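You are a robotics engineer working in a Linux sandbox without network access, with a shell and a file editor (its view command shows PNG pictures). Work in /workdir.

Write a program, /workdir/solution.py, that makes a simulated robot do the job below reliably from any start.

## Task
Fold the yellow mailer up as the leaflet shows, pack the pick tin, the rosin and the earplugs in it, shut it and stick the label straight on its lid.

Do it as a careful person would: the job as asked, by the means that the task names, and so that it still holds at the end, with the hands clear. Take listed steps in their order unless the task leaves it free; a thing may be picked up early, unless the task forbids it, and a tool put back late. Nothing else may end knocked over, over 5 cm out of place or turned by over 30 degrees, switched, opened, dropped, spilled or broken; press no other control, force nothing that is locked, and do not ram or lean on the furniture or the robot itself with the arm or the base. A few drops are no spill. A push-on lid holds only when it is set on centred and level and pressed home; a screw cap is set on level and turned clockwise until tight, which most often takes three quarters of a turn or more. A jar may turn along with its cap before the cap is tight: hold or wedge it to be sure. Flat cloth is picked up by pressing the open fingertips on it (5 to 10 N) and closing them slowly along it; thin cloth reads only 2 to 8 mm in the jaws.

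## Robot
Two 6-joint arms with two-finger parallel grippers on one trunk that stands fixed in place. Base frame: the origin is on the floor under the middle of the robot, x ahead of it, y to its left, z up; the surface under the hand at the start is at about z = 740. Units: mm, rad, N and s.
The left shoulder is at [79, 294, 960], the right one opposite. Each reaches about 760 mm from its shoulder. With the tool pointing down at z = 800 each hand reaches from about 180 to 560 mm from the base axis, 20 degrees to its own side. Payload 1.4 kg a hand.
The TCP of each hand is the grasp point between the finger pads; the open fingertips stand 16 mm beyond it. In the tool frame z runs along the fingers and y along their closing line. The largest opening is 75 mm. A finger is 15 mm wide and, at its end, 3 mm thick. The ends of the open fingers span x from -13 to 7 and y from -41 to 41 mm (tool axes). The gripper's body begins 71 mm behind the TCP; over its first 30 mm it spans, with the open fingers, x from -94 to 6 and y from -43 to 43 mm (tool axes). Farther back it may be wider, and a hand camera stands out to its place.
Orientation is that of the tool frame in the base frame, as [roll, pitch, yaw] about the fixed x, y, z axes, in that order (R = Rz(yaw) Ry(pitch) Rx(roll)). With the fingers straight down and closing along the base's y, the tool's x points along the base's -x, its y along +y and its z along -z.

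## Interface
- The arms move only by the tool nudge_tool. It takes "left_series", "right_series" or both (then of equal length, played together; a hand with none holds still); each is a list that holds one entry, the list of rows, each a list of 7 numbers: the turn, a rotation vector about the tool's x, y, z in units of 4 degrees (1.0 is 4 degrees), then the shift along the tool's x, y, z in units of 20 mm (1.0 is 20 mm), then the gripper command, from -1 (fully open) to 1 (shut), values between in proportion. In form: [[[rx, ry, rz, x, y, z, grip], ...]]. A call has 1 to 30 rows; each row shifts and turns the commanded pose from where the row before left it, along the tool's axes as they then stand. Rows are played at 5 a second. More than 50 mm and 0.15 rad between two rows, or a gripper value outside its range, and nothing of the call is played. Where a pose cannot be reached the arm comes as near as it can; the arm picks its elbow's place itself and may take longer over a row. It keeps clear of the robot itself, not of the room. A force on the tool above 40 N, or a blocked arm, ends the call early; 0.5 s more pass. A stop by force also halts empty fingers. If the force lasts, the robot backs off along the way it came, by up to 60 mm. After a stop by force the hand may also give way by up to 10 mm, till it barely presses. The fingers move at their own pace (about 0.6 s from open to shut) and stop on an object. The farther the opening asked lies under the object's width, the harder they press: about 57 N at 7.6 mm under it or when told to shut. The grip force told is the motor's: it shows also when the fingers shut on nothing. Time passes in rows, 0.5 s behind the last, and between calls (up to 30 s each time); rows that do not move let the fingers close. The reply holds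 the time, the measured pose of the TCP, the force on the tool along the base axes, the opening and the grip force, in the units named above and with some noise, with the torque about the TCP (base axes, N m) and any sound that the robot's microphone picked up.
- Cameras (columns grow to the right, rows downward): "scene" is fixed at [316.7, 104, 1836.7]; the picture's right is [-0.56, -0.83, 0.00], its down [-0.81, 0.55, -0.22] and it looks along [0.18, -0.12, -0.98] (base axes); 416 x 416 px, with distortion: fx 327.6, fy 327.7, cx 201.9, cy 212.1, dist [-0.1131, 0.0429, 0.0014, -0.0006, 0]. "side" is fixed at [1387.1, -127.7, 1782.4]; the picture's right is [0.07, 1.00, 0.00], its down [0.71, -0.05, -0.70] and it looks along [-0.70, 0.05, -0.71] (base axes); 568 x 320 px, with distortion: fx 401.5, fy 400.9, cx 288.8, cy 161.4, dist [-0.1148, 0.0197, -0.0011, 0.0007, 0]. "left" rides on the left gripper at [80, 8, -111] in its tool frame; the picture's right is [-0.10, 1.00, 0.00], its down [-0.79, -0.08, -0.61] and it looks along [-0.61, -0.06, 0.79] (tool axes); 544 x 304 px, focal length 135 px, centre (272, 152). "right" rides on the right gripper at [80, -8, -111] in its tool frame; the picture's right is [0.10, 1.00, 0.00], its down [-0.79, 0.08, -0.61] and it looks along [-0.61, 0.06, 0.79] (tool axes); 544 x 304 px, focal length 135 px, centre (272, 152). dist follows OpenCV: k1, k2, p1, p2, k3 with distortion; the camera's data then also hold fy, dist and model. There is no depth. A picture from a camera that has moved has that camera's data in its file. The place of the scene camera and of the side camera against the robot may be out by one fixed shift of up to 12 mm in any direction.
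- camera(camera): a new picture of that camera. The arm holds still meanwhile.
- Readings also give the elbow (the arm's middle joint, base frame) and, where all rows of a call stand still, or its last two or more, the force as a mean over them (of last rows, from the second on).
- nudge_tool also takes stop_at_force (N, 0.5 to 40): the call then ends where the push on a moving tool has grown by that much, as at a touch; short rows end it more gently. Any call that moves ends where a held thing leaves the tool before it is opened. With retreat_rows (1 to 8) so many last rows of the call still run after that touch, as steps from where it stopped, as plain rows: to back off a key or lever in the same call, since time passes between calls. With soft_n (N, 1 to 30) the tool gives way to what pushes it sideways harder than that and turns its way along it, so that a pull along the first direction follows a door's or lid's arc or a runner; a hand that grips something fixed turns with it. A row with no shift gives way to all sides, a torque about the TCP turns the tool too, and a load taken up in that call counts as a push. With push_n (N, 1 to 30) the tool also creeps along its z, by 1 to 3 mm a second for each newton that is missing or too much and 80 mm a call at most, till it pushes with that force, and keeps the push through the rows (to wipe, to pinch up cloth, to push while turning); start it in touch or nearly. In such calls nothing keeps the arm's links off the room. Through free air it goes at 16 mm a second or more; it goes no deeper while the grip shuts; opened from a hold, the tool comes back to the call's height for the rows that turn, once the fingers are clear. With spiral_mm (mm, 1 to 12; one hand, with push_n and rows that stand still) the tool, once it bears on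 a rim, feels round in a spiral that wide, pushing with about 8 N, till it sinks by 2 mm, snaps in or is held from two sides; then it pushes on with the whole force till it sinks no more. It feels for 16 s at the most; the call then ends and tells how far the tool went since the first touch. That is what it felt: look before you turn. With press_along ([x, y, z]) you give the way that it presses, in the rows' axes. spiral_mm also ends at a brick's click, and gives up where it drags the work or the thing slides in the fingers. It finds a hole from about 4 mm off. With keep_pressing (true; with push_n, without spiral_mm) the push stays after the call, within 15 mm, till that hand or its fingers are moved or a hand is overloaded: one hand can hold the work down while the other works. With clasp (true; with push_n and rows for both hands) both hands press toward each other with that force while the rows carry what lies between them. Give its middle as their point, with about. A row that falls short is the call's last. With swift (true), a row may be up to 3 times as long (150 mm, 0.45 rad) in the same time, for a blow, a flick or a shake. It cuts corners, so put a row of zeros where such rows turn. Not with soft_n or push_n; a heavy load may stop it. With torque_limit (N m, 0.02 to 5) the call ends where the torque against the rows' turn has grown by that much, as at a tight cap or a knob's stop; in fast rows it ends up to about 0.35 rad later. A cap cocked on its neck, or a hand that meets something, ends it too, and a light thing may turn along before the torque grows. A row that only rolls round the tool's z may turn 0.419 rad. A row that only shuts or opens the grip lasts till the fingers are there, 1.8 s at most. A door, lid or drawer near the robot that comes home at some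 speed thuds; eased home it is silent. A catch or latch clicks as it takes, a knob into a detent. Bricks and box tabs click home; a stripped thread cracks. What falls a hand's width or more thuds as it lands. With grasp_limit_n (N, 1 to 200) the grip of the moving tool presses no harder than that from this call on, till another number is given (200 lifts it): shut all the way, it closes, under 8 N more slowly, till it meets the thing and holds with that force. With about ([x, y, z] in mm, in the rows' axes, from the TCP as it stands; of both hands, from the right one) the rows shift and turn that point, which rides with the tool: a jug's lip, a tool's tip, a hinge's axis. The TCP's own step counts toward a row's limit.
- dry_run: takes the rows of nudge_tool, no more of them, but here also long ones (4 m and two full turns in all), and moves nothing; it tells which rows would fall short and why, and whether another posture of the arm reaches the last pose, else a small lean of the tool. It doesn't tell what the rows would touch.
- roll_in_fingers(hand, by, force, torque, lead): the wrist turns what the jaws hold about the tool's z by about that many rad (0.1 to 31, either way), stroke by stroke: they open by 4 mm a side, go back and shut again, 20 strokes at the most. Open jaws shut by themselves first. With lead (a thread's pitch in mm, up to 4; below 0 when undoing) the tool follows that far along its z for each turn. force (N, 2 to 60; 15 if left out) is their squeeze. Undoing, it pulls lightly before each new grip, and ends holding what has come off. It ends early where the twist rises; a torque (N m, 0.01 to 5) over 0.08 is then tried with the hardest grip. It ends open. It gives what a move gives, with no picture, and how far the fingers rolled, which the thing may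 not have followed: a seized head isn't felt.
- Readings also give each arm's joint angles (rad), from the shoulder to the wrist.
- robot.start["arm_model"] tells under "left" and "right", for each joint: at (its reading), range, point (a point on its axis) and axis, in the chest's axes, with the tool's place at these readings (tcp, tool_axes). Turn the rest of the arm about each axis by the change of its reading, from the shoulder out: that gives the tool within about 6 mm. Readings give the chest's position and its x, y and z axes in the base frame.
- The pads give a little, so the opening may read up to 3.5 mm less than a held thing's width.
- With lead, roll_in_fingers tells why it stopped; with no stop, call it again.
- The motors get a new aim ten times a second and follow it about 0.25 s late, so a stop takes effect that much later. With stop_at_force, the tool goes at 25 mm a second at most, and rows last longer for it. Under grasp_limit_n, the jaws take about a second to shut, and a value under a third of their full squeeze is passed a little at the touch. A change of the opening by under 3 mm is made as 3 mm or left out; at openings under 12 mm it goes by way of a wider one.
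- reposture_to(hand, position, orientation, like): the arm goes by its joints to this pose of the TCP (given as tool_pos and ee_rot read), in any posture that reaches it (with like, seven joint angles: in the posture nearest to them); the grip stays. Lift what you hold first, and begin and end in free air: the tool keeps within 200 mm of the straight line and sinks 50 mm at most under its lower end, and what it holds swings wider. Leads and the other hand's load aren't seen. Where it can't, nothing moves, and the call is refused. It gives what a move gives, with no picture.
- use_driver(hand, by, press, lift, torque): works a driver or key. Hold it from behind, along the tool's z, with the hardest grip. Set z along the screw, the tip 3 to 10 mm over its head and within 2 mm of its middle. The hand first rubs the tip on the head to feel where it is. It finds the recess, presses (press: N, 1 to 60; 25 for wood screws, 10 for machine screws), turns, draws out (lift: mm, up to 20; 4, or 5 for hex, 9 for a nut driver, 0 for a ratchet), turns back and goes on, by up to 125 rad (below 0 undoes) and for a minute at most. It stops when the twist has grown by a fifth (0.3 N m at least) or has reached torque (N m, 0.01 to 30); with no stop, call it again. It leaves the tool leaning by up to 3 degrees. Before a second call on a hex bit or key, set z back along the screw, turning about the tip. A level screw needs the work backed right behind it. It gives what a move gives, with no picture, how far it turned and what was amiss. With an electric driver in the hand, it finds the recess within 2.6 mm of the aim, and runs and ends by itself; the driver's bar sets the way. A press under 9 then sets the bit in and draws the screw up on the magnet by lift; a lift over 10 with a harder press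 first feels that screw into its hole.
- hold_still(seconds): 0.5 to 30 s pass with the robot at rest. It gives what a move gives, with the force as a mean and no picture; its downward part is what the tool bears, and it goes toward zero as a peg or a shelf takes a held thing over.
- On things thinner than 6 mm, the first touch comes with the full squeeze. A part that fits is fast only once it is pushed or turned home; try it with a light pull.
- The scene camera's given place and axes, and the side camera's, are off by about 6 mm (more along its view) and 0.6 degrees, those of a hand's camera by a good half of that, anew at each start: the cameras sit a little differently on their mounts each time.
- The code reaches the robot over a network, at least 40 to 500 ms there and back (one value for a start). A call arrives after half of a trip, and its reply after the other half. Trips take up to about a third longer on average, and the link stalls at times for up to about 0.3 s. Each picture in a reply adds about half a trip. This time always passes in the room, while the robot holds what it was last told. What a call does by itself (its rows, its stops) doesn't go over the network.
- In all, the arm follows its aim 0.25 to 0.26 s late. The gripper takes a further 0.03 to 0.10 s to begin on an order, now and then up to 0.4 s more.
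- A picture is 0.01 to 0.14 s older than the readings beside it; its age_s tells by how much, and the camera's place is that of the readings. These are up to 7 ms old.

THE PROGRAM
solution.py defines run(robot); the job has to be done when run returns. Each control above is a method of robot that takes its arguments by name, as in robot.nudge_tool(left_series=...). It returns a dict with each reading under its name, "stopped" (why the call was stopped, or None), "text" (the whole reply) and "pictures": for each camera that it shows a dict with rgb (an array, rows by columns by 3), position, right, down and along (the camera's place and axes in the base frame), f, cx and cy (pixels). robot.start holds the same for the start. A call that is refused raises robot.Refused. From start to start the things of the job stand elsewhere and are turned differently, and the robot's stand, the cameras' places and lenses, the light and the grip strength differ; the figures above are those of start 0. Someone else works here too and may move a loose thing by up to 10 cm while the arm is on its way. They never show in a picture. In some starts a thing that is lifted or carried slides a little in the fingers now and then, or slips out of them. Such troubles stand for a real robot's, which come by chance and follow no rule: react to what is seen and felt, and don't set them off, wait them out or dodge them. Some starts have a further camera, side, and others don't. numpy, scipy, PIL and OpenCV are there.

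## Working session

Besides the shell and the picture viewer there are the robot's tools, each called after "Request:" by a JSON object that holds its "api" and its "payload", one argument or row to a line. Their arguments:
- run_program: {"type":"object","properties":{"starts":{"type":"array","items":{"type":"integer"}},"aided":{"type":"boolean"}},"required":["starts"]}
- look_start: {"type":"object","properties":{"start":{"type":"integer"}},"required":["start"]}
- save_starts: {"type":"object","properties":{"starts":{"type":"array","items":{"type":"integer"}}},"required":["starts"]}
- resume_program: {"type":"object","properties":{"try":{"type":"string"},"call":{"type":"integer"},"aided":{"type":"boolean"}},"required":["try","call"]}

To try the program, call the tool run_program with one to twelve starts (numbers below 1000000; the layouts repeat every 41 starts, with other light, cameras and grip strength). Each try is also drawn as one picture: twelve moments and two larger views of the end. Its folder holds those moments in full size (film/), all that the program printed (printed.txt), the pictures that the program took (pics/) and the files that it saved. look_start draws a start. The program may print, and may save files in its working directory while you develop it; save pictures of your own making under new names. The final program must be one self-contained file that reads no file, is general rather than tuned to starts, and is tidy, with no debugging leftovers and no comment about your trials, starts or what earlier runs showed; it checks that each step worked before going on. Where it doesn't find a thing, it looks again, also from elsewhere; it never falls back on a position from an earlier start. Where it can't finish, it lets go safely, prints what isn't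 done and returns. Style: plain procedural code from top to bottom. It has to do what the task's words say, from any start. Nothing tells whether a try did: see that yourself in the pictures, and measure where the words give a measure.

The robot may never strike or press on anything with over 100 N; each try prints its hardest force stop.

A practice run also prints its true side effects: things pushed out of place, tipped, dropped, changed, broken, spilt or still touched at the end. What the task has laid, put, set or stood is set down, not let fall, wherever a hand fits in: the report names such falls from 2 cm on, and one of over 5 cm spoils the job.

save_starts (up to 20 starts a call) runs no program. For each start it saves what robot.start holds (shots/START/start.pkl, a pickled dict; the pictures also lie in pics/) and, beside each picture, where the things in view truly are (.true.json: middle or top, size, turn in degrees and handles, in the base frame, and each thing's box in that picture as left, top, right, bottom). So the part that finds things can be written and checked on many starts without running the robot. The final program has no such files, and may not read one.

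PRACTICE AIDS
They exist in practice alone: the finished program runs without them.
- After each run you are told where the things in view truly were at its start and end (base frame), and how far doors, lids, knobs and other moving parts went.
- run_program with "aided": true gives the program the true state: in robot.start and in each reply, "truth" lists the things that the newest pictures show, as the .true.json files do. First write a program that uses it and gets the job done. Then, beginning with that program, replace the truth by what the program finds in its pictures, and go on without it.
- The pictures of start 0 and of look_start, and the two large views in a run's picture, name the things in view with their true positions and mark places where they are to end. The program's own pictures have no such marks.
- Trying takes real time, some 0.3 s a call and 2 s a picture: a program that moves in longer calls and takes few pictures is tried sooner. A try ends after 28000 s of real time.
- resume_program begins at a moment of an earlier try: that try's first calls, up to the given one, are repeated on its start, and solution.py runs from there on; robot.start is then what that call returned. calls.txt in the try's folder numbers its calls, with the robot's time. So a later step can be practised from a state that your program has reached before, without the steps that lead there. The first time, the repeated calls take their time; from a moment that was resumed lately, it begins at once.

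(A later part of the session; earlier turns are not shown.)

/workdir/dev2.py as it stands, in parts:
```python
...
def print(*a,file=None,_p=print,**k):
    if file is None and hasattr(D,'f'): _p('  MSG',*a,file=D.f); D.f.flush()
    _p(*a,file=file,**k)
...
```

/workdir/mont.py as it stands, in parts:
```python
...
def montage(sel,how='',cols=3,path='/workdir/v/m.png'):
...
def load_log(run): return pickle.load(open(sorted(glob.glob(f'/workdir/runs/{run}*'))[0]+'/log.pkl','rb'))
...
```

```bash
cd /workdir; cat dev2.py lib.py ed.py build.py fk.sh; cat o2.py mont.py tr.py
```

```text
exec(open('/workdir/lib.py').read())
import traceback,os,copy
D=SimpleNamespace(trace=[],n=0,log=[],truth={},t0=time.time(),tag='',off=None,stage=0,cheat=True,k=0)
SHORT=lambda t:t.replace('yellow mailer ','')
class Wrap:
    def __init__(s,r): s._r=r; s.start=r.start; s.Refused=r.Refused
    def __getattr__(s,k):
        f=getattr(s._r,k)
        def g(**a):
            r=f(**a); D.n+=1
            for t in r.get('truth') or []: D.truth[SHORT(t['name'])]=dict(t,n=D.n)
            if k=='camera':
                D.log.append(dict(n=D.n,cam=a['camera'],pic=r['pictures'][a['camera']],reading={x:y for x,y in S.reading.items() if x not in('pictures','truth','text')},truth=copy.deepcopy(D.truth),arm=copy.deepcopy(S.arm),mailer=dict(getattr(S,'mailer',{})),things=dict(S.things),tag=D.tag,by=sys._getframe(2).f_code.co_name,off=D.off))
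            elif k!='dry_run':
                try: D.trace.append(dict(n=D.n,t=r['time'],st=stack(),m=true_mailer() if D.off else None,fresh=[SHORT(t['name']) for t in r.get('truth') or []],tilt=D.truth.get('yellow mailer',{}).get('tilt'),z=D.truth.get('yellow mailer',{}).get('centre',[0,0,0])[2],model=dict(getattr(S,'mailer',{})),things={x:D.truth[x] for x in (*ITEMS,'label') if x in D.truth},
                    **{h:dict(q=np.array(r[h+'_joint angles'])[JOINTS]+S.arm[h].offset,goal=S.arm[h].goal,want=S.arm[h].force,f=r.get(h+'_mean force',r[h+'_contact_force']),o=r[h+'_opening'],g=r[h+'_grip_force']) for h in HANDS}))
                except Exception as e: P('trace',repr(e))
                odd=[l[:150] for l in r['text'].split('\n') if l and not l.startswith(('left_','right_','time','chest','stops so','stopped in','left joints','right joints','truth'))]
                if odd or (r['stopped'] and 'held thing' not in r['stopped']): P('  !',D.n,stack(),(r['stopped'] or '')[:90],odd)
            return r
        return g
def stack():
    return '>'.join(f'{f.name}:{f.lineno}' for f in traceback.extract_stack() if '/src/' in f.filename and f.filename.split('/')[-1][:2] not in('10','90') and f.name not in('achieve',))
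def P(*a):
    print(*[np.round(x,1).tolist() if isinstance(x,(np.ndarray,float)) else x for x in a],file=D.f); D.f.flush()
def mark(name):
    pickle.dump(({k:v for k,v in S.__dict__.items() if k!='robot'},D.n,D.truth,D.off,D.stage),open(f'mark_{D.n}.pkl','wb')); P(f'== {D.n} t{S.reading["time"]:.0f} r{time.time()-D.t0:.0f}',name)
def tname(k):
    if k in('front','back'): return k+' wall'
    if k in('lid','tuck'): return k.replace('tuck','tuck flap')
    return k.replace('outer','outer wall').replace('inner','inner wall').replace('rim','wall top').replace('wing','lid wing')
def to_cal(p,off=None):
    c0,c1,a=off or D.off; p=vec(*p); return np.r_[c1+(rot_z(a)@np.r_[p[:2]-c0,0])[:2],p[2:]]
def true_mailer(truth=None,off=None,base=None):
    truth=truth or D.truth; m=dict(base or S.mailer)
    for k in CREASES:
        v=truth.get(tname(k),{}).get('now')
        if v is not None: m[k]=v
    t=truth['yellow mailer']; c,yaw=vec(*t['centre']),t['yaw']+90; l=truth.get('lid')
    if l and l.get('n',0)>t.get('n',0) and l['now']>60:
        a=l['axis']; yaw=np.degrees(np.arctan2(a[0],-a[1])); c=vec(*l['pivot'])-rot_z(yaw)@(59+74*cos(m['back']),0,0)
    p=to_cal(c,off); m.update(x=p[0],y=p[1],yaw=wrap(yaw+(off or D.off)[2])); return m
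AB=lambda k:''.join(w[0] for w in k.split()).upper() if ' ' in k else k
def state(m,ks=None): return f"({m['x']:.0f},{m['y']:.0f},{m['yaw']:.1f}) "+' '.join(f'{AB(k)}{m[k]:.0f}' for k in (ks or CREASES) if ks or abs(m[k])>6)
def thing_error(name,box):
    t=D.truth.get(name)
    return '' if not t else f"{name} {np.round(box.middle[:2]).tolist()} yaw {box.yaw:.0f} err {np.round(box.middle[:2]-to_cal(t['centre'])[:2],1).tolist()} {wrap(box.yaw-t['yaw']-D.off[2]-90*(name=='label'),180):.1f}"
_survey,_observe,_achieve,_seek,_put_at,_agreement,_lies=survey,observe,achieve,seek,put_at,agreement,lies_in_box
def agreement(v,m): D.q=getattr(D,'q',[])+[round(_agreement(v,m),2)]; return D.q[-1]
def lies_in_box(name):
    r=_lies(name)
    if not D.off or name not in D.truth: return r
    m=true_mailer(); p=rot_z(-m['yaw'])@(to_cal(D.truth[name]['centre'])-(m['x'],m['y'],TABLE)); t=abs(p[0])<40 and abs(p[1])<80 and p[2]<50
    if t or r: P('   in box',name,p,'tilt',D.truth[name].get('tilt'),'seen',r)
    return t if D.cheat else r
def survey():
    _survey(); t=D.truth.get('yellow mailer')
    if t: D.off=(vec(*t['centre'][:2]),pose()[:2],wrap(S.mailer['yaw']-t['yaw']-90)); P('cal',pose(),'off',D.off[1]-D.off[0],D.off[2])
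    mark('surveyed')
def observe(*ks):
    expected=dict(S.mailer); D.tag=','.join(ks); D.q=[]; r=None
    try: _observe(*ks)
    except GiveUp:
        if not(D.cheat and D.off): raise
    D.tag=''
    if D.off:
        m=true_mailer(base=expected); bad=' '.join(f'{AB(k)}{S.mailer[k]-m[k]:+.0f}' for k in m if abs(S.mailer[k]-m[k])>(2.5 if k in'xy' else 1.5 if k=='yaw' else 6))
        P('   T',state(m),'tilt%s'%D.truth['yellow mailer'].get('tilt') if D.truth['yellow mailer'].get('tilt') else '','|',*D.q,bad)
        if D.cheat: S.mailer=m
    else: P('   V',state(S.mailer),*D.q)
    return r
def seek(name,*a):
    b=_seek(name,*a)
    if D.off and (name=='label' or D.stage>0 or name not in D.__dict__): P('   saw',thing_error(name,b)); D.__dict__[name]=1
    return b
def achieve(what,is_done,step,*a,**k):
    def marked(): mark(what); step()
    return _achieve(what,is_done,marked,*a,**k)
def print(*a,file=None,_p=print,**k):
    if file is None and hasattr(D,'f'): _p('  MSG',*a,file=D.f); D.f.flush()
    _p(*a,file=file,**k)
def where_things():
    m=true_mailer(); out=[]
    for k in (*ITEMS,'label'):
        t=D.truth.get(k)
        if t: out.append(f"{k} {np.round(rot_z(-m['yaw'])@(to_cal(t['centre'])-(m['x'],m['y'],TABLE))).tolist()} yaw {wrap(t['yaw']+D.off[2]+90*(k=='label')-m['yaw'],180):.1f} tilt {t.get('tilt')}")
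    P('   '+'; '.join(out))
def full(res=None,cheat=True,upto=99,then=None):
    def run(robot):
        D.f=open('out.txt','w'); D.cheat=cheat
        if res:
            for r,c in res:
                z=pickle.load(open(f'/workdir/runs/{r}/mark_{c}.pkl','rb'))
                if abs(z[0]['reading']['time']-robot.start['time'])<3 and np.allclose(z[0]['reading']['left_joint angles'],robot.start['left_joint angles'],atol=.01): break
            else: raise Exception('no mark')
            st,D.n,D.truth,D.off,D.stage=z; S.__dict__.update(st); S.robot=Wrap(robot); P('resumed',r,c)
        else:
            begin(Wrap(robot))
            for t in robot.start.get('truth') or []: D.truth[SHORT(t['name'])]=dict(t,n=0)
        try:
            if then: then()
            else:
                for D.stage in range(D.stage,min(upto,len(STEPS))):
                    if D.stage: mark('stage '+STEPS[D.stage].__name__)
                    STEPS[D.stage]()
                    if D.off and D.stage>=4: where_things()
        except Exception as e: P('FAILED',repr(e),'>'.join(f'{f.name}:{f.lineno}' for f in traceback.extract_tb(e.__traceback__)[1:]))
        finally:
            pickle.dump(D.log,open('log.pkl','wb')); pickle.dump((D.trace,S.arm),open('trace.pkl','wb')); P('end call',D.n,'t',round(S.reading['time']),'real',round(time.time()-D.t0),'cpu',round(time.process_time()))
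    return run
def load_mark(run,call):
    st,D.n,D.truth,D.off,D.stage=pickle.load(open(rundir(run)+f'/mark_{call}.pkl','rb')); S.__dict__.update(st)
def gaps(h,q):
    c,r=balls_at(h,q); c=c[0]; o,ro=balls_at(OTHER[h],S.arm[OTHER[h]].goal); g={'arm':(cdist(c,o[0])-ro).min(1)-r,'card':card_distance(c,S.mailer)-r,'table':c[:,2]-TABLE-r}
    g.update({k:box_distance(c,b)-r for k,b in S.things.items()}); return {k:(round(v.min()),int(v.argmin()),np.round(c[v.argmin()]).tolist()) for k,v in g.items() if v.min()<30}
import glob
for _f in sorted(glob.glob('/workdir/src/*.py')): exec(compile(open(_f).read(),_f,'exec'))
import pickle,time,sys
def offline(s=0):
    begin(SimpleNamespace(start=pickle.load(open(f'/workdir/shots/{s}/start.pkl','rb'))))
np.set_printoptions(suppress=True,precision=1,linewidth=200)
import types
_m=sys.modules['waymod']=types.ModuleType('waymod'); _m.Way=Way; Way.__module__='waymod'
_m.Box=Box; Box.__module__='waymod'
def rundir(r): return sorted(glob.glob(f'/workdir/runs/{r}*'))[0]
def sub(f,a,b,n=1):
    f=f if '.' in f else __import__('glob').glob(f'/workdir/src/{f}*')[0]
    s=open(f).read(); assert s.count(a)>=1,(f,a); open(f,'w').write(s.replace(a,b) if n==0 else s.replace(a,b,n))
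def put(f,name,new):
    """replace top-level function name by new text"""
    import re
    f=f if '.' in f else __import__('glob').glob(f'/workdir/src/{f}*')[0]
    s=open(f).read(); m=re.search(r'^def '+name+r'\(.*?(?=^\S|\Z)',s,re.S|re.M); assert m,name
    tail=m[0][len(m[0].rstrip('\n')):]
    open(f,'w').write(s[:m.start()]+(new.strip('\n')+tail if new else '')+s[m.end():])
import glob
s=''.join(open(f).read() for f in sorted(glob.glob('/workdir/src/*.py')))
s=''.join(l for l in s.splitlines(True) if not l.strip().startswith("snap('"))
open('/workdir/final.py','w').write(s); print(s.count('\n'),'lines; longest',max(map(len,s.split('\n'))))
#!/bin/bash
# fk.sh "2 3" "8 9": offline job on two cores
(LIM=${LIM:--3} python fake2.py $1 > a.txt 2>&1 &  LIM=${LIM:--3} python fake2.py $2 > b.txt 2>&1; wait); cat a.txt b.txt | tr -d '\000' | grep -av "^ *$" | sed "s/attempt>//g; s/'[lr] raise_wall>pry[a-z>]* arm': -9,\? \?//g; s/'l [a-z_>]* forearm-card': -[0-9]*,\? \?//g; s/'//g; s/real [0-9]* cpu [0-9]*//" | cut -c1-330 | uniq
"""o2.py run from-stage [starts]: compact log (only changes of the true state)"""
import sys,glob,re
for d in sorted(glob.glob(f'/workdir/runs/{sys.argv[1]}_*')):
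    s=d.split('start')[-1]
    if sys.argv[3:] and s not in sys.argv[3:]: continue
    L=open(d+'/out.txt').read().split('\n'); on=sys.argv[2]=='-'; prev={}; out=[]; last=None
    for l in L:
        if 'stage '+sys.argv[2] in l: on=True
        if l.startswith(('   T','   V')):
            a,_,b=l[5:].partition('|'); pose,*ks=a.split(); cur={re.match(r'[a-zA-Z]+',k)[0]:float(re.search(r'-?[\d.]+',k)[0]) for k in ks}
            l=pose+' '+' '.join(f'{k}{cur.get(k,0):.0f}' for k in {**prev,**cur} if abs(cur.get(k,0)-prev.get(k,0))>3); prev=cur
            l+=' ['+' '.join(x for x in b.split() if not x.startswith('LW+1'))+']'
        elif l.startswith('=='):
            if 'stage' in l: continue
            w=l.split(); name=' '.join(x for x in w[4:] if x not in('the','in','folding','wall','raising')); l='\n'*(name!=last)+f'@{w[1]} '+name*(name!=last); last=name
        elif 'saw ' in l and sys.argv[2] not in('-','pack_items'): continue
        else: l=re.sub(r'\(the readings.*|approached as far as the arm can: |the commanded pose is now the measured one','',l.strip()).replace('attempt:','a').replace("['heard: ",'').replace("']",'')[:210]
        if l.startswith('MSG') and out and out[-1].startswith('!'): continue
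        if on or l.startswith(('FAILED','end')): out.append(l)
    print('##',s,' '.join(out))
"""mont.py run sel [t|m|v]: montage; sel = slice of the log or call numbers; overlay: truth, model before, vision"""
exec(open('/workdir/dev2.py').read())
def montage(sel,how='',cols=3,path='/workdir/v/m.png'):
    Ts=[]
    for e in sel:
        S.reading=e['reading']; S.arm=e['arm']; v=develop(e['cam'],e['pic']); im=(255*(e['pic']['rgb']/255)**.75).astype('u1').copy(); M=np.float32([[1,0,0],[0,1,0]])
        if e['cam'] in('side','scene'):
            m=e['mailer'] or dict(x=380,y=0); u=project(v,vec(m['x']+20,m['y'],800)); k=2.2*400/v.focus[0]*np.linalg.norm(v.place-(380,0,800))/1200
            M=np.float32([[k,0,272-k*u[0]],[0,k,152-k*u[1]]]); im=cv2.warpAffine(im,M,(544,304),flags=cv2.INTER_CUBIC)
        if how and e['mailer']:
            m=e['fit'] if how=='v' else true_mailer(e['truth'],e['off'],e['mailer']) if how=='t' else e['mailer']
            for u in outline_in(v,m)[2]@M[:,:2].T+M[:,2]:
                if 0<=u[0]<543 and 0<=u[1]<303: im[int(round(u[1])),int(round(u[0]))]=(0,0,255)
        cv2.putText(im,f"{e['n']} {e['cam']} {e['tag']}",(3,15),0,.5,(0,255,255)); Ts.append(im)
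    n=cols if len(Ts)>4 or len(Ts)==3 else min(2,len(Ts))
    while len(Ts)%n: Ts.append(Ts[0]*0)
    cv2.imwrite(path,np.vstack([np.hstack(Ts[i:i+n]) for i in range(0,len(Ts),n)])[...,::-1])
def load_log(run): return pickle.load(open(sorted(glob.glob(f'/workdir/runs/{run}*'))[0]+'/log.pkl','rb'))
if sys.argv[0].endswith('mont.py'):
    L=load_log(sys.argv[1]); a=sys.argv[2]
    montage(eval('L['+a+']') if ':' in a else [e for e in L if str(e['n']) in a.split(',')],(sys.argv+[''])[3])
"""tr.py run a b [creases]: per-call trace (tip in the true mailer's frame, miss to goal, force)"""
exec(open('/workdir/dev2.py').read())
T,S.arm=pickle.load(open(rundir(sys.argv[1])+'/trace.pkl','rb')); a,b=map(int,sys.argv[2:4]); prev=None
I=lambda v:','.join(str(int(round(x))) for x in v)
for e in T:
    if a<=e['n']<=b:
        m=e['m']; R=rot_z(-m['yaw']); o=vec(m['x'],m['y'],TABLE); out=[str(e['n']),'>'.join(e['st'].split('>')[1:3] or [e['st']])[:30].ljust(30),f"({m['x']:.0f},{m['y']:.0f},{m['yaw']:.0f})"+(f"t{e['tilt']}" if e['tilt'] else '')+(f"z{e['z']-741:.0f}" if e['z']>742 else '')]
        out+=[f'{AB(k)}{m[k]:.0f}' for k in CREASES if (abs(m[k]-prev['m'][k])>1.5 if prev else abs(m[k])>3)]
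        for h in HANDS:
            d=e[h]
            if prev is None or np.abs(d['q']-prev[h]['q']).max()>.002 or abs(d['o']-prev[h]['o'])>1:
                t,r,_=forward(h,d['q']); g,gr,_=forward(h,d['goal']); p=t+r@TIP
                out.append(f"| {h[0]} {I(R@(p-o))} e{I(R@(p-g-gr@TIP))} r{np.degrees(np.linalg.norm(to_vector(r@gr.T))):.0f} F{I(-R@d['f'])} o{d['o']:.0f}")
        print(*out,file=sys.stdout); prev=e
```

```bash
cd /workdir; python o2.py 084 shut_box 5 14 19 26 22 36 12 3 33 1 29
```

```text
@648 left wing (408,22,-1.4)  [0.8 LBE-10 RR-11] @669  (408,22,-1.4)  [0.8 LBE-10 RR-11] @690  (408,21,-1.4)  [0.8 LBE-10 RR-11] @711  (408,21,-0.4)  [0.8 LBE-10 RR-11] FAILED GiveUp('folding the left wing') shut_box:42>achieve:78>achieve:93 end call 732 t 1467 real 2199 cpu 43 
## 12 
@607 left wing (384,13,1.1) LW85 [0.8 front-12 LI-8 RR-11 RI-8] 
@626 right wing (379,13,0.1) RW88 [0.8 front-12 LI-8 RR-11 RI-8] 
@647 shutting lid (401,12,3.1) LW89 lid58 tuck46 [0.9 LI-9 RR-11 RI-8] FAILED GiveUp('shutting the lid') shut_box:43>achieve:78>achieve:93 end call 680 t 1421 real 2134 cpu 43 
## 14 
@663 left wing (386,20,-1.3)  [0.8 y+3 front-11 LI-6 RI-9] @684  (387,21,-2.3)  [0.8 y+4 front-11 LI-6 RI-9] @705  (388,22,-3.3) LW-11 [0.8 y+3 front-10 LI-6 RI-9] @723  (389,22,-3.3) LW79 [0.8 y+3 front-10 LI-6 RI-9] 
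@741 right wing (386,22,-3.3) RW92 [0.8 y+3 front-9 LI-6 RI-9] 
@762 shutting lid (436,16,7.7)  [0.9 y+4 LR+6 LI-8 RI-9] (437,18,7.7) lid7 [0.9 y+4 LR+8 LI-10 RI-9] (435,17,7.7)  [0.9 y+3 LR+9 LI-11 RI-9] (438,11,8.7)  [0.9 y+3 LR+10 LI-12 RI-9] (432,11,7.7) lid91 LW89 LR86 LI93 tuck88 [0.9 y+5 RI-10] rosin [-16.0, 39.0, 11.0] yaw 2.0 tilt 0; earplugs [5.0, -16.0, 28.0] yaw -4.0 tilt 0; pick tin [-5.0, -21.0, 11.0] yaw -3.0 tilt 0; label [-93.0, -470.0, 75.0] yaw -9.0 tilt 0 (391,-25,20.7)  [0.9 y+3 RI-10] (390,-25,20.7)  [0.8 x+3 y+4 RI-10] rosin [-16.0, 39.0, 11.0] yaw 2.0 tilt 0; earplugs [54.0, 2.0, 28.0] yaw -17.0 tilt 0; pick tin [-3.0, -21.0, 11.0] yaw -3.0 tilt 0; label [9.0, -26.0, 75.0] yaw -1.0 tilt 2 end call 918 t 1877 real 2632 cpu 53 
## 19 
@681 left wing (388,12,0.3) LW84 [0.8 front-13 LI-10 RI-11] 
@700 right wing (382,11,0.3) RW90 [0.8 front-12 LI-10 RI-11] 
@721 shutting lid (382,13,5.3) LW89 lid91 tuck88 [0.9 y+4 LI-10 RI-11] rosin [-5.0, 42.0, 11.0] yaw 1.0 tilt 0; earplugs [-8.0, -17.0, 28.0] yaw -2.0 tilt 0; pick tin [-3.0, -30.0, 11.0] yaw -4.0 tilt 0; label [-68.0, -350.0, 75.0] yaw 5.0 tilt 0 (381,-30,26.3)  [0.8 LI-10 RI-11] (380,-30,26.3)  [0.8 LI-10 RI-11] rosin [-4.0, 41.0, 11.0] yaw 1.0 tilt 0; earplugs [-7.0, -18.0, 28.0] yaw -2.0 tilt 0; pick tin [-2.0, -31.0, 11.0] yaw -4.0 tilt 0; label [4.0, -18.0, 75.0] yaw -1.0 tilt 2 end call 815 t 1593 real 2331 cpu 49 
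## 22 
@582 left wing (400,-5,-0.3) LW86 [0.9 LFE-6 LI-8 RR+10 RI-10] 
@603 right wing (398,-5,0.7) RW88 [0.9 LFE-6 LI-8 RR+10 RI-10] 
@622 shutting lid (404,-7,2.7) lid83 tuck96 [0.9 y+3 LFE-6 LI-8 RR+10 RI-10] rosin [-6.0, 41.0, 11.0] yaw 0.0 tilt 0; earplugs [5.0, -11.0, 28.0] yaw 3.0 tilt 0; pick tin [-10.0, -21.0, 11.0] yaw -1.0 tilt 0; label [-35.0, -444.0, 75.0] yaw 8.0 tilt 0 (383,-33,23.7)  [0.9 LFE-6 LI-8 RR+10 RI-10] (385,-29,22.7)  [0.9 x+3 LFE-6 LI-9 RR+10 RI-10] rosin [-5.0, 40.0, 11.0] yaw 0.0 tilt 0; earplugs [5.0, -12.0, 28.0] yaw 4.0 tilt 0; pick tin [-10.0, -21.0, 11.0] yaw 0.0 tilt 0; label [3.0, -21.0, 83.0] yaw 0.0 tilt 6 end call 724 t 1371 real 2119 cpu 44 
## 26 
@715 left wing (383,9,0.1) LW87 [0.8 LFE-6 LBE+15 LI-7 RFE-8 RR-15] 
@735 right wing (381,9,0.1) RW86 [0.8 LFE-6 LBE+15 LI-7 RFE-8 RR-15] 
@756 shutting lid (398,5,6.1) lid91 tuck88 [0.9 LFE-6 LBE+15 LI-7 RFE-8 RR-15] rosin [-2.0, 39.0, 11.0] yaw 0.0 tilt 0; earplugs [-4.0, -20.0, 28.0] yaw -1.0 tilt 0; pick tin [0.0, -28.0, 11.0] yaw 0.0 tilt 0; label [21.0, -308.0, 75.0] yaw -34.0 tilt 0 (383,-23,21.1)  [0.8 LFE-6 LBE+15 LI-7 RFE-8 RR-15] (383,-24,21.1)  [0.8 LFE-6 LBE+15 LI-7 RFE-8 RR-15] rosin [-2.0, 40.0, 11.0] yaw 0.0 tilt 0; earplugs [-3.0, -19.0, 28.0] yaw -1.0 tilt 0; pick tin [0.0, -28.0, 11.0] yaw 0.0 tilt 0; label [-5.0, -19.0, 75.0] yaw 0.0 tilt 2 end call 850 t 1566 real 2255 cpu 79 
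## 29 
@617 left wing (384,14,-0.4)  [0.8 front-13 LI-13 RR-30 RI-11] @638  (384,14,-0.4)  [0.8 front-13 LI-13 RR-30 RI-11] @659  (384,14,-0.4)  [0.8 front-13 LI-13 RR-30 RI-11] @679  (384,14,-0.4)  [0.8 front-13 LI-13 RR-29 RI-11] FAILED GiveUp('folding the left wing') shut_box:42>achieve:78>achieve:93 end call 700 t 1358 real 2056 cpu 46 
## 3 
@670 left wing (389,16,0.0) LW82 [0.8 x-3 LI-9] 
@689 right wing (382,17,0.0) RW89 [0.8 LI-9] 
@709 shutting lid (404,18,3.0) LW89 lid60 tuck37 [0.8 LI-9] FAILED GiveUp('shutting the lid') shut_box:43>achieve:78>achieve:93 end call 743 t 1487 real 2262 cpu 45 
## 33 
@678 left wing (387,14,0.2) LW82 [0.8 front-13 LBE-7 LR+7 LI-8 RR-8] 
@699 right wing (385,13,0.2) RW89 [0.8 front-13 LBE-7 LR+7 LI-8 RR-8] 
@720 shutting lid (389,26,-6.8) LW89 lid55 tuck77 [0.9 x+4 LBE-7 RR-8] FAILED GiveUp('shutting the lid') shut_box:43>achieve:78>achieve:93 end call 752 t 1449 real 2108 cpu 46 
## 36 
@623 left wing (388,15,-1.2) LW85 [0.8 front-12 LI-15 RI-10] 
@644 right wing (383,15,-1.2) RW88 [0.9 front-11 LI-15 RI-10] 
@665 shutting lid (382,15,2.8) LW89 lid91 tuck88 [0.9 y+3 lid-6 tuck+15 LI-15 RI-10] rosin [-7.0, 41.0, 11.0] yaw 6.0 tilt 0; earplugs [-1.0, -18.0, 28.0] yaw 1.0 tilt 0; pick tin [0.0, -25.0, 11.0] yaw 1.0 tilt 0; label [-8.0, -513.0, 75.0] yaw -11.0 tilt 0 (383,-28,21.8)  [0.9 tuck+15 LI-15 RI-10] (384,-28,21.8)  [0.9 tuck+15 LI-15 RI-10] rosin [-7.0, 39.0, 11.0] yaw 6.0 tilt 0; earplugs [7.0, 24.0, 28.0] yaw -18.0 tilt 0; pick tin [2.0, -26.0, 11.0] yaw 2.0 tilt 0; label [-169.0, -433.0, 74.0] yaw -26.0 tilt 1 end call 759 t 1480 real 2158 cpu 48 
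## 5 
@729 left wing (395,-1,-0.3) LW90 [0.8 front-13 LI-11 RI-12] 
@749 right wing (394,-1,-1.3) RW84 [0.8 front-13 LI-11 RI-12] 
@769 shutting lid (399,-3,2.7) RW89 lid91 tuck88 [0.9 y+4 lid-6 tuck+17 LI-11 RI-12] rosin [4.0, 38.0, 11.0] yaw 0.0 tilt 0; earplugs [9.0, -18.0, 28.0] yaw -1.0 tilt 0; pick tin [6.0, -24.0, 11.0] yaw -1.0 tilt 0; label [-49.0, -466.0, 75.0] yaw 10.0 tilt 0 (389,-22,18.7)  [0.9 tuck+17 LI-11 RI-12] (385,-25,20.7)  [0.8 tuck+17 LI-11 RI-12] (384,-24,19.7)  [0.8 tuck+17 LI-11 RI-12] rosin [4.0, 37.0, 11.0] yaw 1.0 tilt 0; earplugs [9.0, -18.0, 28.0] yaw 0.0 tilt 0; pick tin [7.0, -26.0, 11.0] yaw 0.0 tilt 0; label [4.0, -24.0, 75.0] yaw 0.0 tilt 2 end call 878 t 1660 real 2346 cpu 52 
```

```bash
cd /workdir; python tr.py 084_start12 647 676 | cut -c1-200; python tr.py 084_start19 721 750 | cut -c1-200
```

```text
648 shut_lid:74>fold_tuck:52       (379,13,0) front89 back90 LFE90 LBE90 LW85 LO90 LR86 LI94 RFE90 RBE90 RW88 RO90 RR88 RI91 | l 0,218,161 e-5,3,1 r1 F-1,-1,0 o75 | r 59,-109,243 e0,2,-3 r1 F2,-1,0 o4
649 shut_lid:74>fold_tuck:52       (379,13,0) | r 58,-98,244 e-1,1,0 r1 F-2,1,2 o44
650 shut_lid:74>fold_tuck:52       (379,13,0) | r 58,-60,235 e0,2,-2 r1 F1,1,0 o44
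651 shut_lid:74>fold_tuck:52       (373,9,4) | r 59,-60,235 e0,2,-3 r1 F1,0,0 o2
652 shut_lid:74>fold_tuck:53       (376,11,4) lid17 tuck80 | r -22,-58,177 e-5,1,3 r8 F1,2,-5 o2
653 shut_lid:74>fold_tuck:53       (380,10,5)t1z3 lid22 | l 17,221,161 e-5,3,1 r1 F-2,0,0 o75 | r -31,-56,171 e-8,1,-4 r2 F0,0,-4 o2
654 shut_lid:74>fold_tuck:55       (380,10,5)t1z3 | l 8,4,210 e-3,1,-2 r2 F2,-1,1 o75 | r -31,-55,171 e-9,2,-4 r2 F0,0,-4 o2
655 shut_lid:74>fold_tuck:56       (380,10,5)t1z3 | l 15,7,182 e-3,4,-6 r2 F1,0,-1 o75
656 shut_lid:74>fold_tuck:57       (380,10,5)t1z3 | l 16,7,183 e-3,3,-5 r1 F0,1,0 o75
657 shut_lid:74>fold_tuck:57       (380,10,5)t1z3 | l 14,5,184 e-4,2,-4 r1 F-1,1,1 o75
658 shut_lid:74>fold_tuck:57       (380,10,5)t1z3 | l 18,4,190 e-1,0,2 r0 F2,-1,1 o75
659 shut_lid:74>fold_tuck:58       (381,10,6)t2z3 | l 1,7,174 e-8,3,-6 r2 F-1,1,-4 o54 | r -34,-55,169 e-10,2,-5 r2 F0,1,-3 o2
661 shut_lid:74>fold_tuck:60       (382,13,5) tuck78 | l 1,5,173 e-8,4,-6 r2 F-1,1,-4 o54 | r -33,-58,167 e-9,2,-7 r2 F0,0,0 o22
662 shut_lid:74>fold_tuck:61       (382,13,5) | r -41,-116,172 e-2,2,0 r1 F-1,0,1 o22
663 shut_lid:74>fold_tuck:62       (382,13,5) | l 1,5,174 e-8,4,-6 r2 F0,0,-5 o54 | r -21,-212,159 e1,1,-1 r1 F0,0,2 o75
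665 shut_lid:74>fold_tuck:64       (388,12,4) lid35 tuck92 LW88 | l -13,6,152 e-21,5,-7 r5 F4,-2,-7 o42 | r -23,-212,160 e2,2,0 r1 F0,0,1 o75
666 shut_lid:74>fold_tuck:64       (394,11,4) | l -11,8,150 e-13,5,-9 r3 F1,1,-4 o42 | r -30,-211,162 e2,1,2 r0 F0,0,2 o75
668 shut_lid:75                    (394,10,4) lid38 | l -16,7,149 e28,0,57 r36 F1,-1,-2 o42 | r -30,-210,161 e2,1,1 r0 F0,0,-1 o75
669 shut_lid:75                    (399,11,3) lid80 tuck67 | l -56,9,83 e-7,3,-9 r2 F1,0,-2 o42 | r -31,-211,163 e2,1,3 r1 F-1,0,0 o75
671 shut_lid:78                    (401,12,3) tuck53 | l -66,13,91 e2,7,-8 r2 F1,-1,-2 o74 | r -32,-212,163 e2,1,3 r1 F-1,0,1 o75
673 shut_lid:81                    (401,12,3) lid87 tuck42 | l -65,9,76 e7,4,-2 r2 F1,-1,-15 o74
674 shut_lid:82                    (401,12,3) tuck39 | l -65,10,75 e7,4,-3 r2 F0,-2,-14 o74
675 shut_lid:83                    (401,12,3) lid58 tuck46 | l -34,5,136 e2,1,-1 r1 F1,0,2 o74
676 attempt:79><lambda             (401,12,3) | l -10,217,161 e1,1,1 r1 F0,0,1 o74 | r -32,-212,164 e2,1,4 r1 F-1,0,0 o75
722 shut_lid:74>fold_tuck:52       (382,11,0) front89 back90 LFE90 LBE90 LW84 LO90 LR84 LI96 RFE90 RBE90 RW90 RO90 RR82 RI98 | l -1,218,157 e-6,2,-3 r2 F-2,0,-1 o75 | r 62,-110,241 e2,0,-5 r1 F2,0,-1 
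723 shut_lid:74>fold_tuck:52       (382,11,0) | r 61,-99,241 e1,-1,-3 r1 F-2,2,1 o45
724 shut_lid:74>fold_tuck:52       (382,11,0) | r 58,-97,241 e-1,1,-3 r0 F-2,1,1 o45
725 shut_lid:74>fold_tuck:52       (382,11,0) | r 59,-99,243 e-1,-1,-1 r0 F-2,1,1 o45
726 shut_lid:74>fold_tuck:52       (382,11,0) | r 61,-61,234 e1,-1,-4 r1 F2,-1,-1 o45
727 shut_lid:74>fold_tuck:52       (379,8,3) | l 13,220,157 e-6,1,-3 r2 F-1,0,0 o75 | r 61,-61,232 e1,-1,-5 r2 F2,0,-1 o2
728 shut_lid:74>fold_tuck:53       (381,10,3) lid14 tuck84 | r -20,-60,178 e-3,-2,4 r8 F-1,1,-5 o2
729 shut_lid:74>fold_tuck:53       (382,10,4) lid15 tuck89 | r -23,-60,172 e-4,-1,-2 r1 F0,1,-4 o3
730 shut_lid:74>fold_tuck:55       (383,10,4) | l 11,4,203 e-2,1,-9 r2 F2,-1,0 o75 | r -24,-60,172 e-4,-1,-3 r1 F0,1,-5 o3
731 shut_lid:74>fold_tuck:56       (383,10,4)t1 | l 16,5,177 e-4,2,-11 r2 F0,0,-1 o75 | r -25,-59,172 e-5,-1,-3 r1 F0,2,-4 o3
732 shut_lid:74>fold_tuck:57       (383,10,4)t1 | l 17,4,178 e-3,1,-10 r2 F-2,1,0 o75 | r -25,-59,172 e-5,-1,-3 r1 F1,1,-4 o3
733 shut_lid:74>fold_tuck:57       (383,10,4)t1 | l 18,4,185 e-2,1,-3 r1 F0,0,1 o75
734 shut_lid:74>fold_tuck:57       (383,10,4)t1 | l 19,5,187 e-1,2,-1 r1 F0,1,1 o75
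735 shut_lid:74>fold_tuck:58       (383,10,4)t1z2 | l 5,3,176 e-7,-1,-4 r2 F-2,1,-5 o54 | r -25,-59,171 e-5,-1,-4 r2 F0,1,-3 o3
737 shut_lid:74>fold_tuck:60       (384,11,4) | l 4,3,174 e-7,0,-6 r2 F-1,1,-3 o54 | r -27,-60,171 e-6,-1,-3 r2 F1,1,-2 o22
738 shut_lid:74>fold_tuck:61       (384,11,4) | l 3,3,173 e-7,1,-7 r2 F0,1,-4 o54 | r -35,-117,170 e0,0,-1 r1 F0,-1,2 o22
739 shut_lid:74>fold_tuck:62       (384,11,4) | l 3,4,172 e-8,1,-7 r2 F-2,1,-4 o54 | r -18,-213,157 e2,0,-3 r1 F-1,0,1 o75
741 shut_lid:74>fold_tuck:64       (384,10,4) tuck124 | l 14,4,153 e-2,1,-6 r1 F1,-1,-7 o41 | r -18,-211,157 e2,1,-3 r1 F0,0,1 o75
742 shut_lid:74>fold_tuck:64       (384,10,4) | l 13,6,151 e-3,2,-8 r1 F3,0,-5 o41 | r -16,-211,164 e3,0,4 r1 F-1,-1,0 o75
744 shut_lid:75                    (383,11,5) lid62 tuck129 LW89 | l -24,2,100 e5,-4,8 r2 F0,-1,-5 o42 | r -19,-211,164 e3,1,4 r1 F-2,0,0 o75
746 shut_lid:78                    (382,13,5) lid65 tuck106 | l -34,4,101 e11,-1,2 r2 F0,0,-3 o74
748 shut_lid:81                    (382,13,5) lid91 tuck88 | l -52,7,73 e-3,2,-4 r1 F1,-1,-14 o74 | r -18,-214,164 e2,1,4 r1 F-1,0,0 o75
749 shut_lid:82                    (382,13,5)
750 shut_lid:83                    (382,13,5) | l -13,4,134 e0,2,-3 r1 F0,1,2 o74
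```

```bash
cd /workdir; python - <<'E'
exec(open('mont.py').read().split("if sys.argv[0]")[0])
L=load_log('084_start19'); print([(e['n'],e['cam']) for e in L if 715<e['n']<755])
A=[e for e in L if 725<e['n']<748 and e['cam'] in('right',)][:3]
L=load_log('084_start12'); print([(e['n'],e['cam']) for e in L if 640<e['n']<690])
B=[e for e in L if 650<e['n']<676 and e['cam'] in('right',)][:3]
montage(A+B,'t')
E
```

```text
[(719, 'left'), (720, 'right'), (721, 'scene'), (736, 'left'), (740, 'right'), (743, 'right'), (745, 'right'), (747, 'right'), (753, 'left'), (754, 'right')]
[(645, 'left'), (646, 'right'), (647, 'scene'), (660, 'left'), (664, 'right'), (667, 'right'), (670, 'right'), (672, 'right'), (678, 'left'), (679, 'right'), (680, 'scene')]
```

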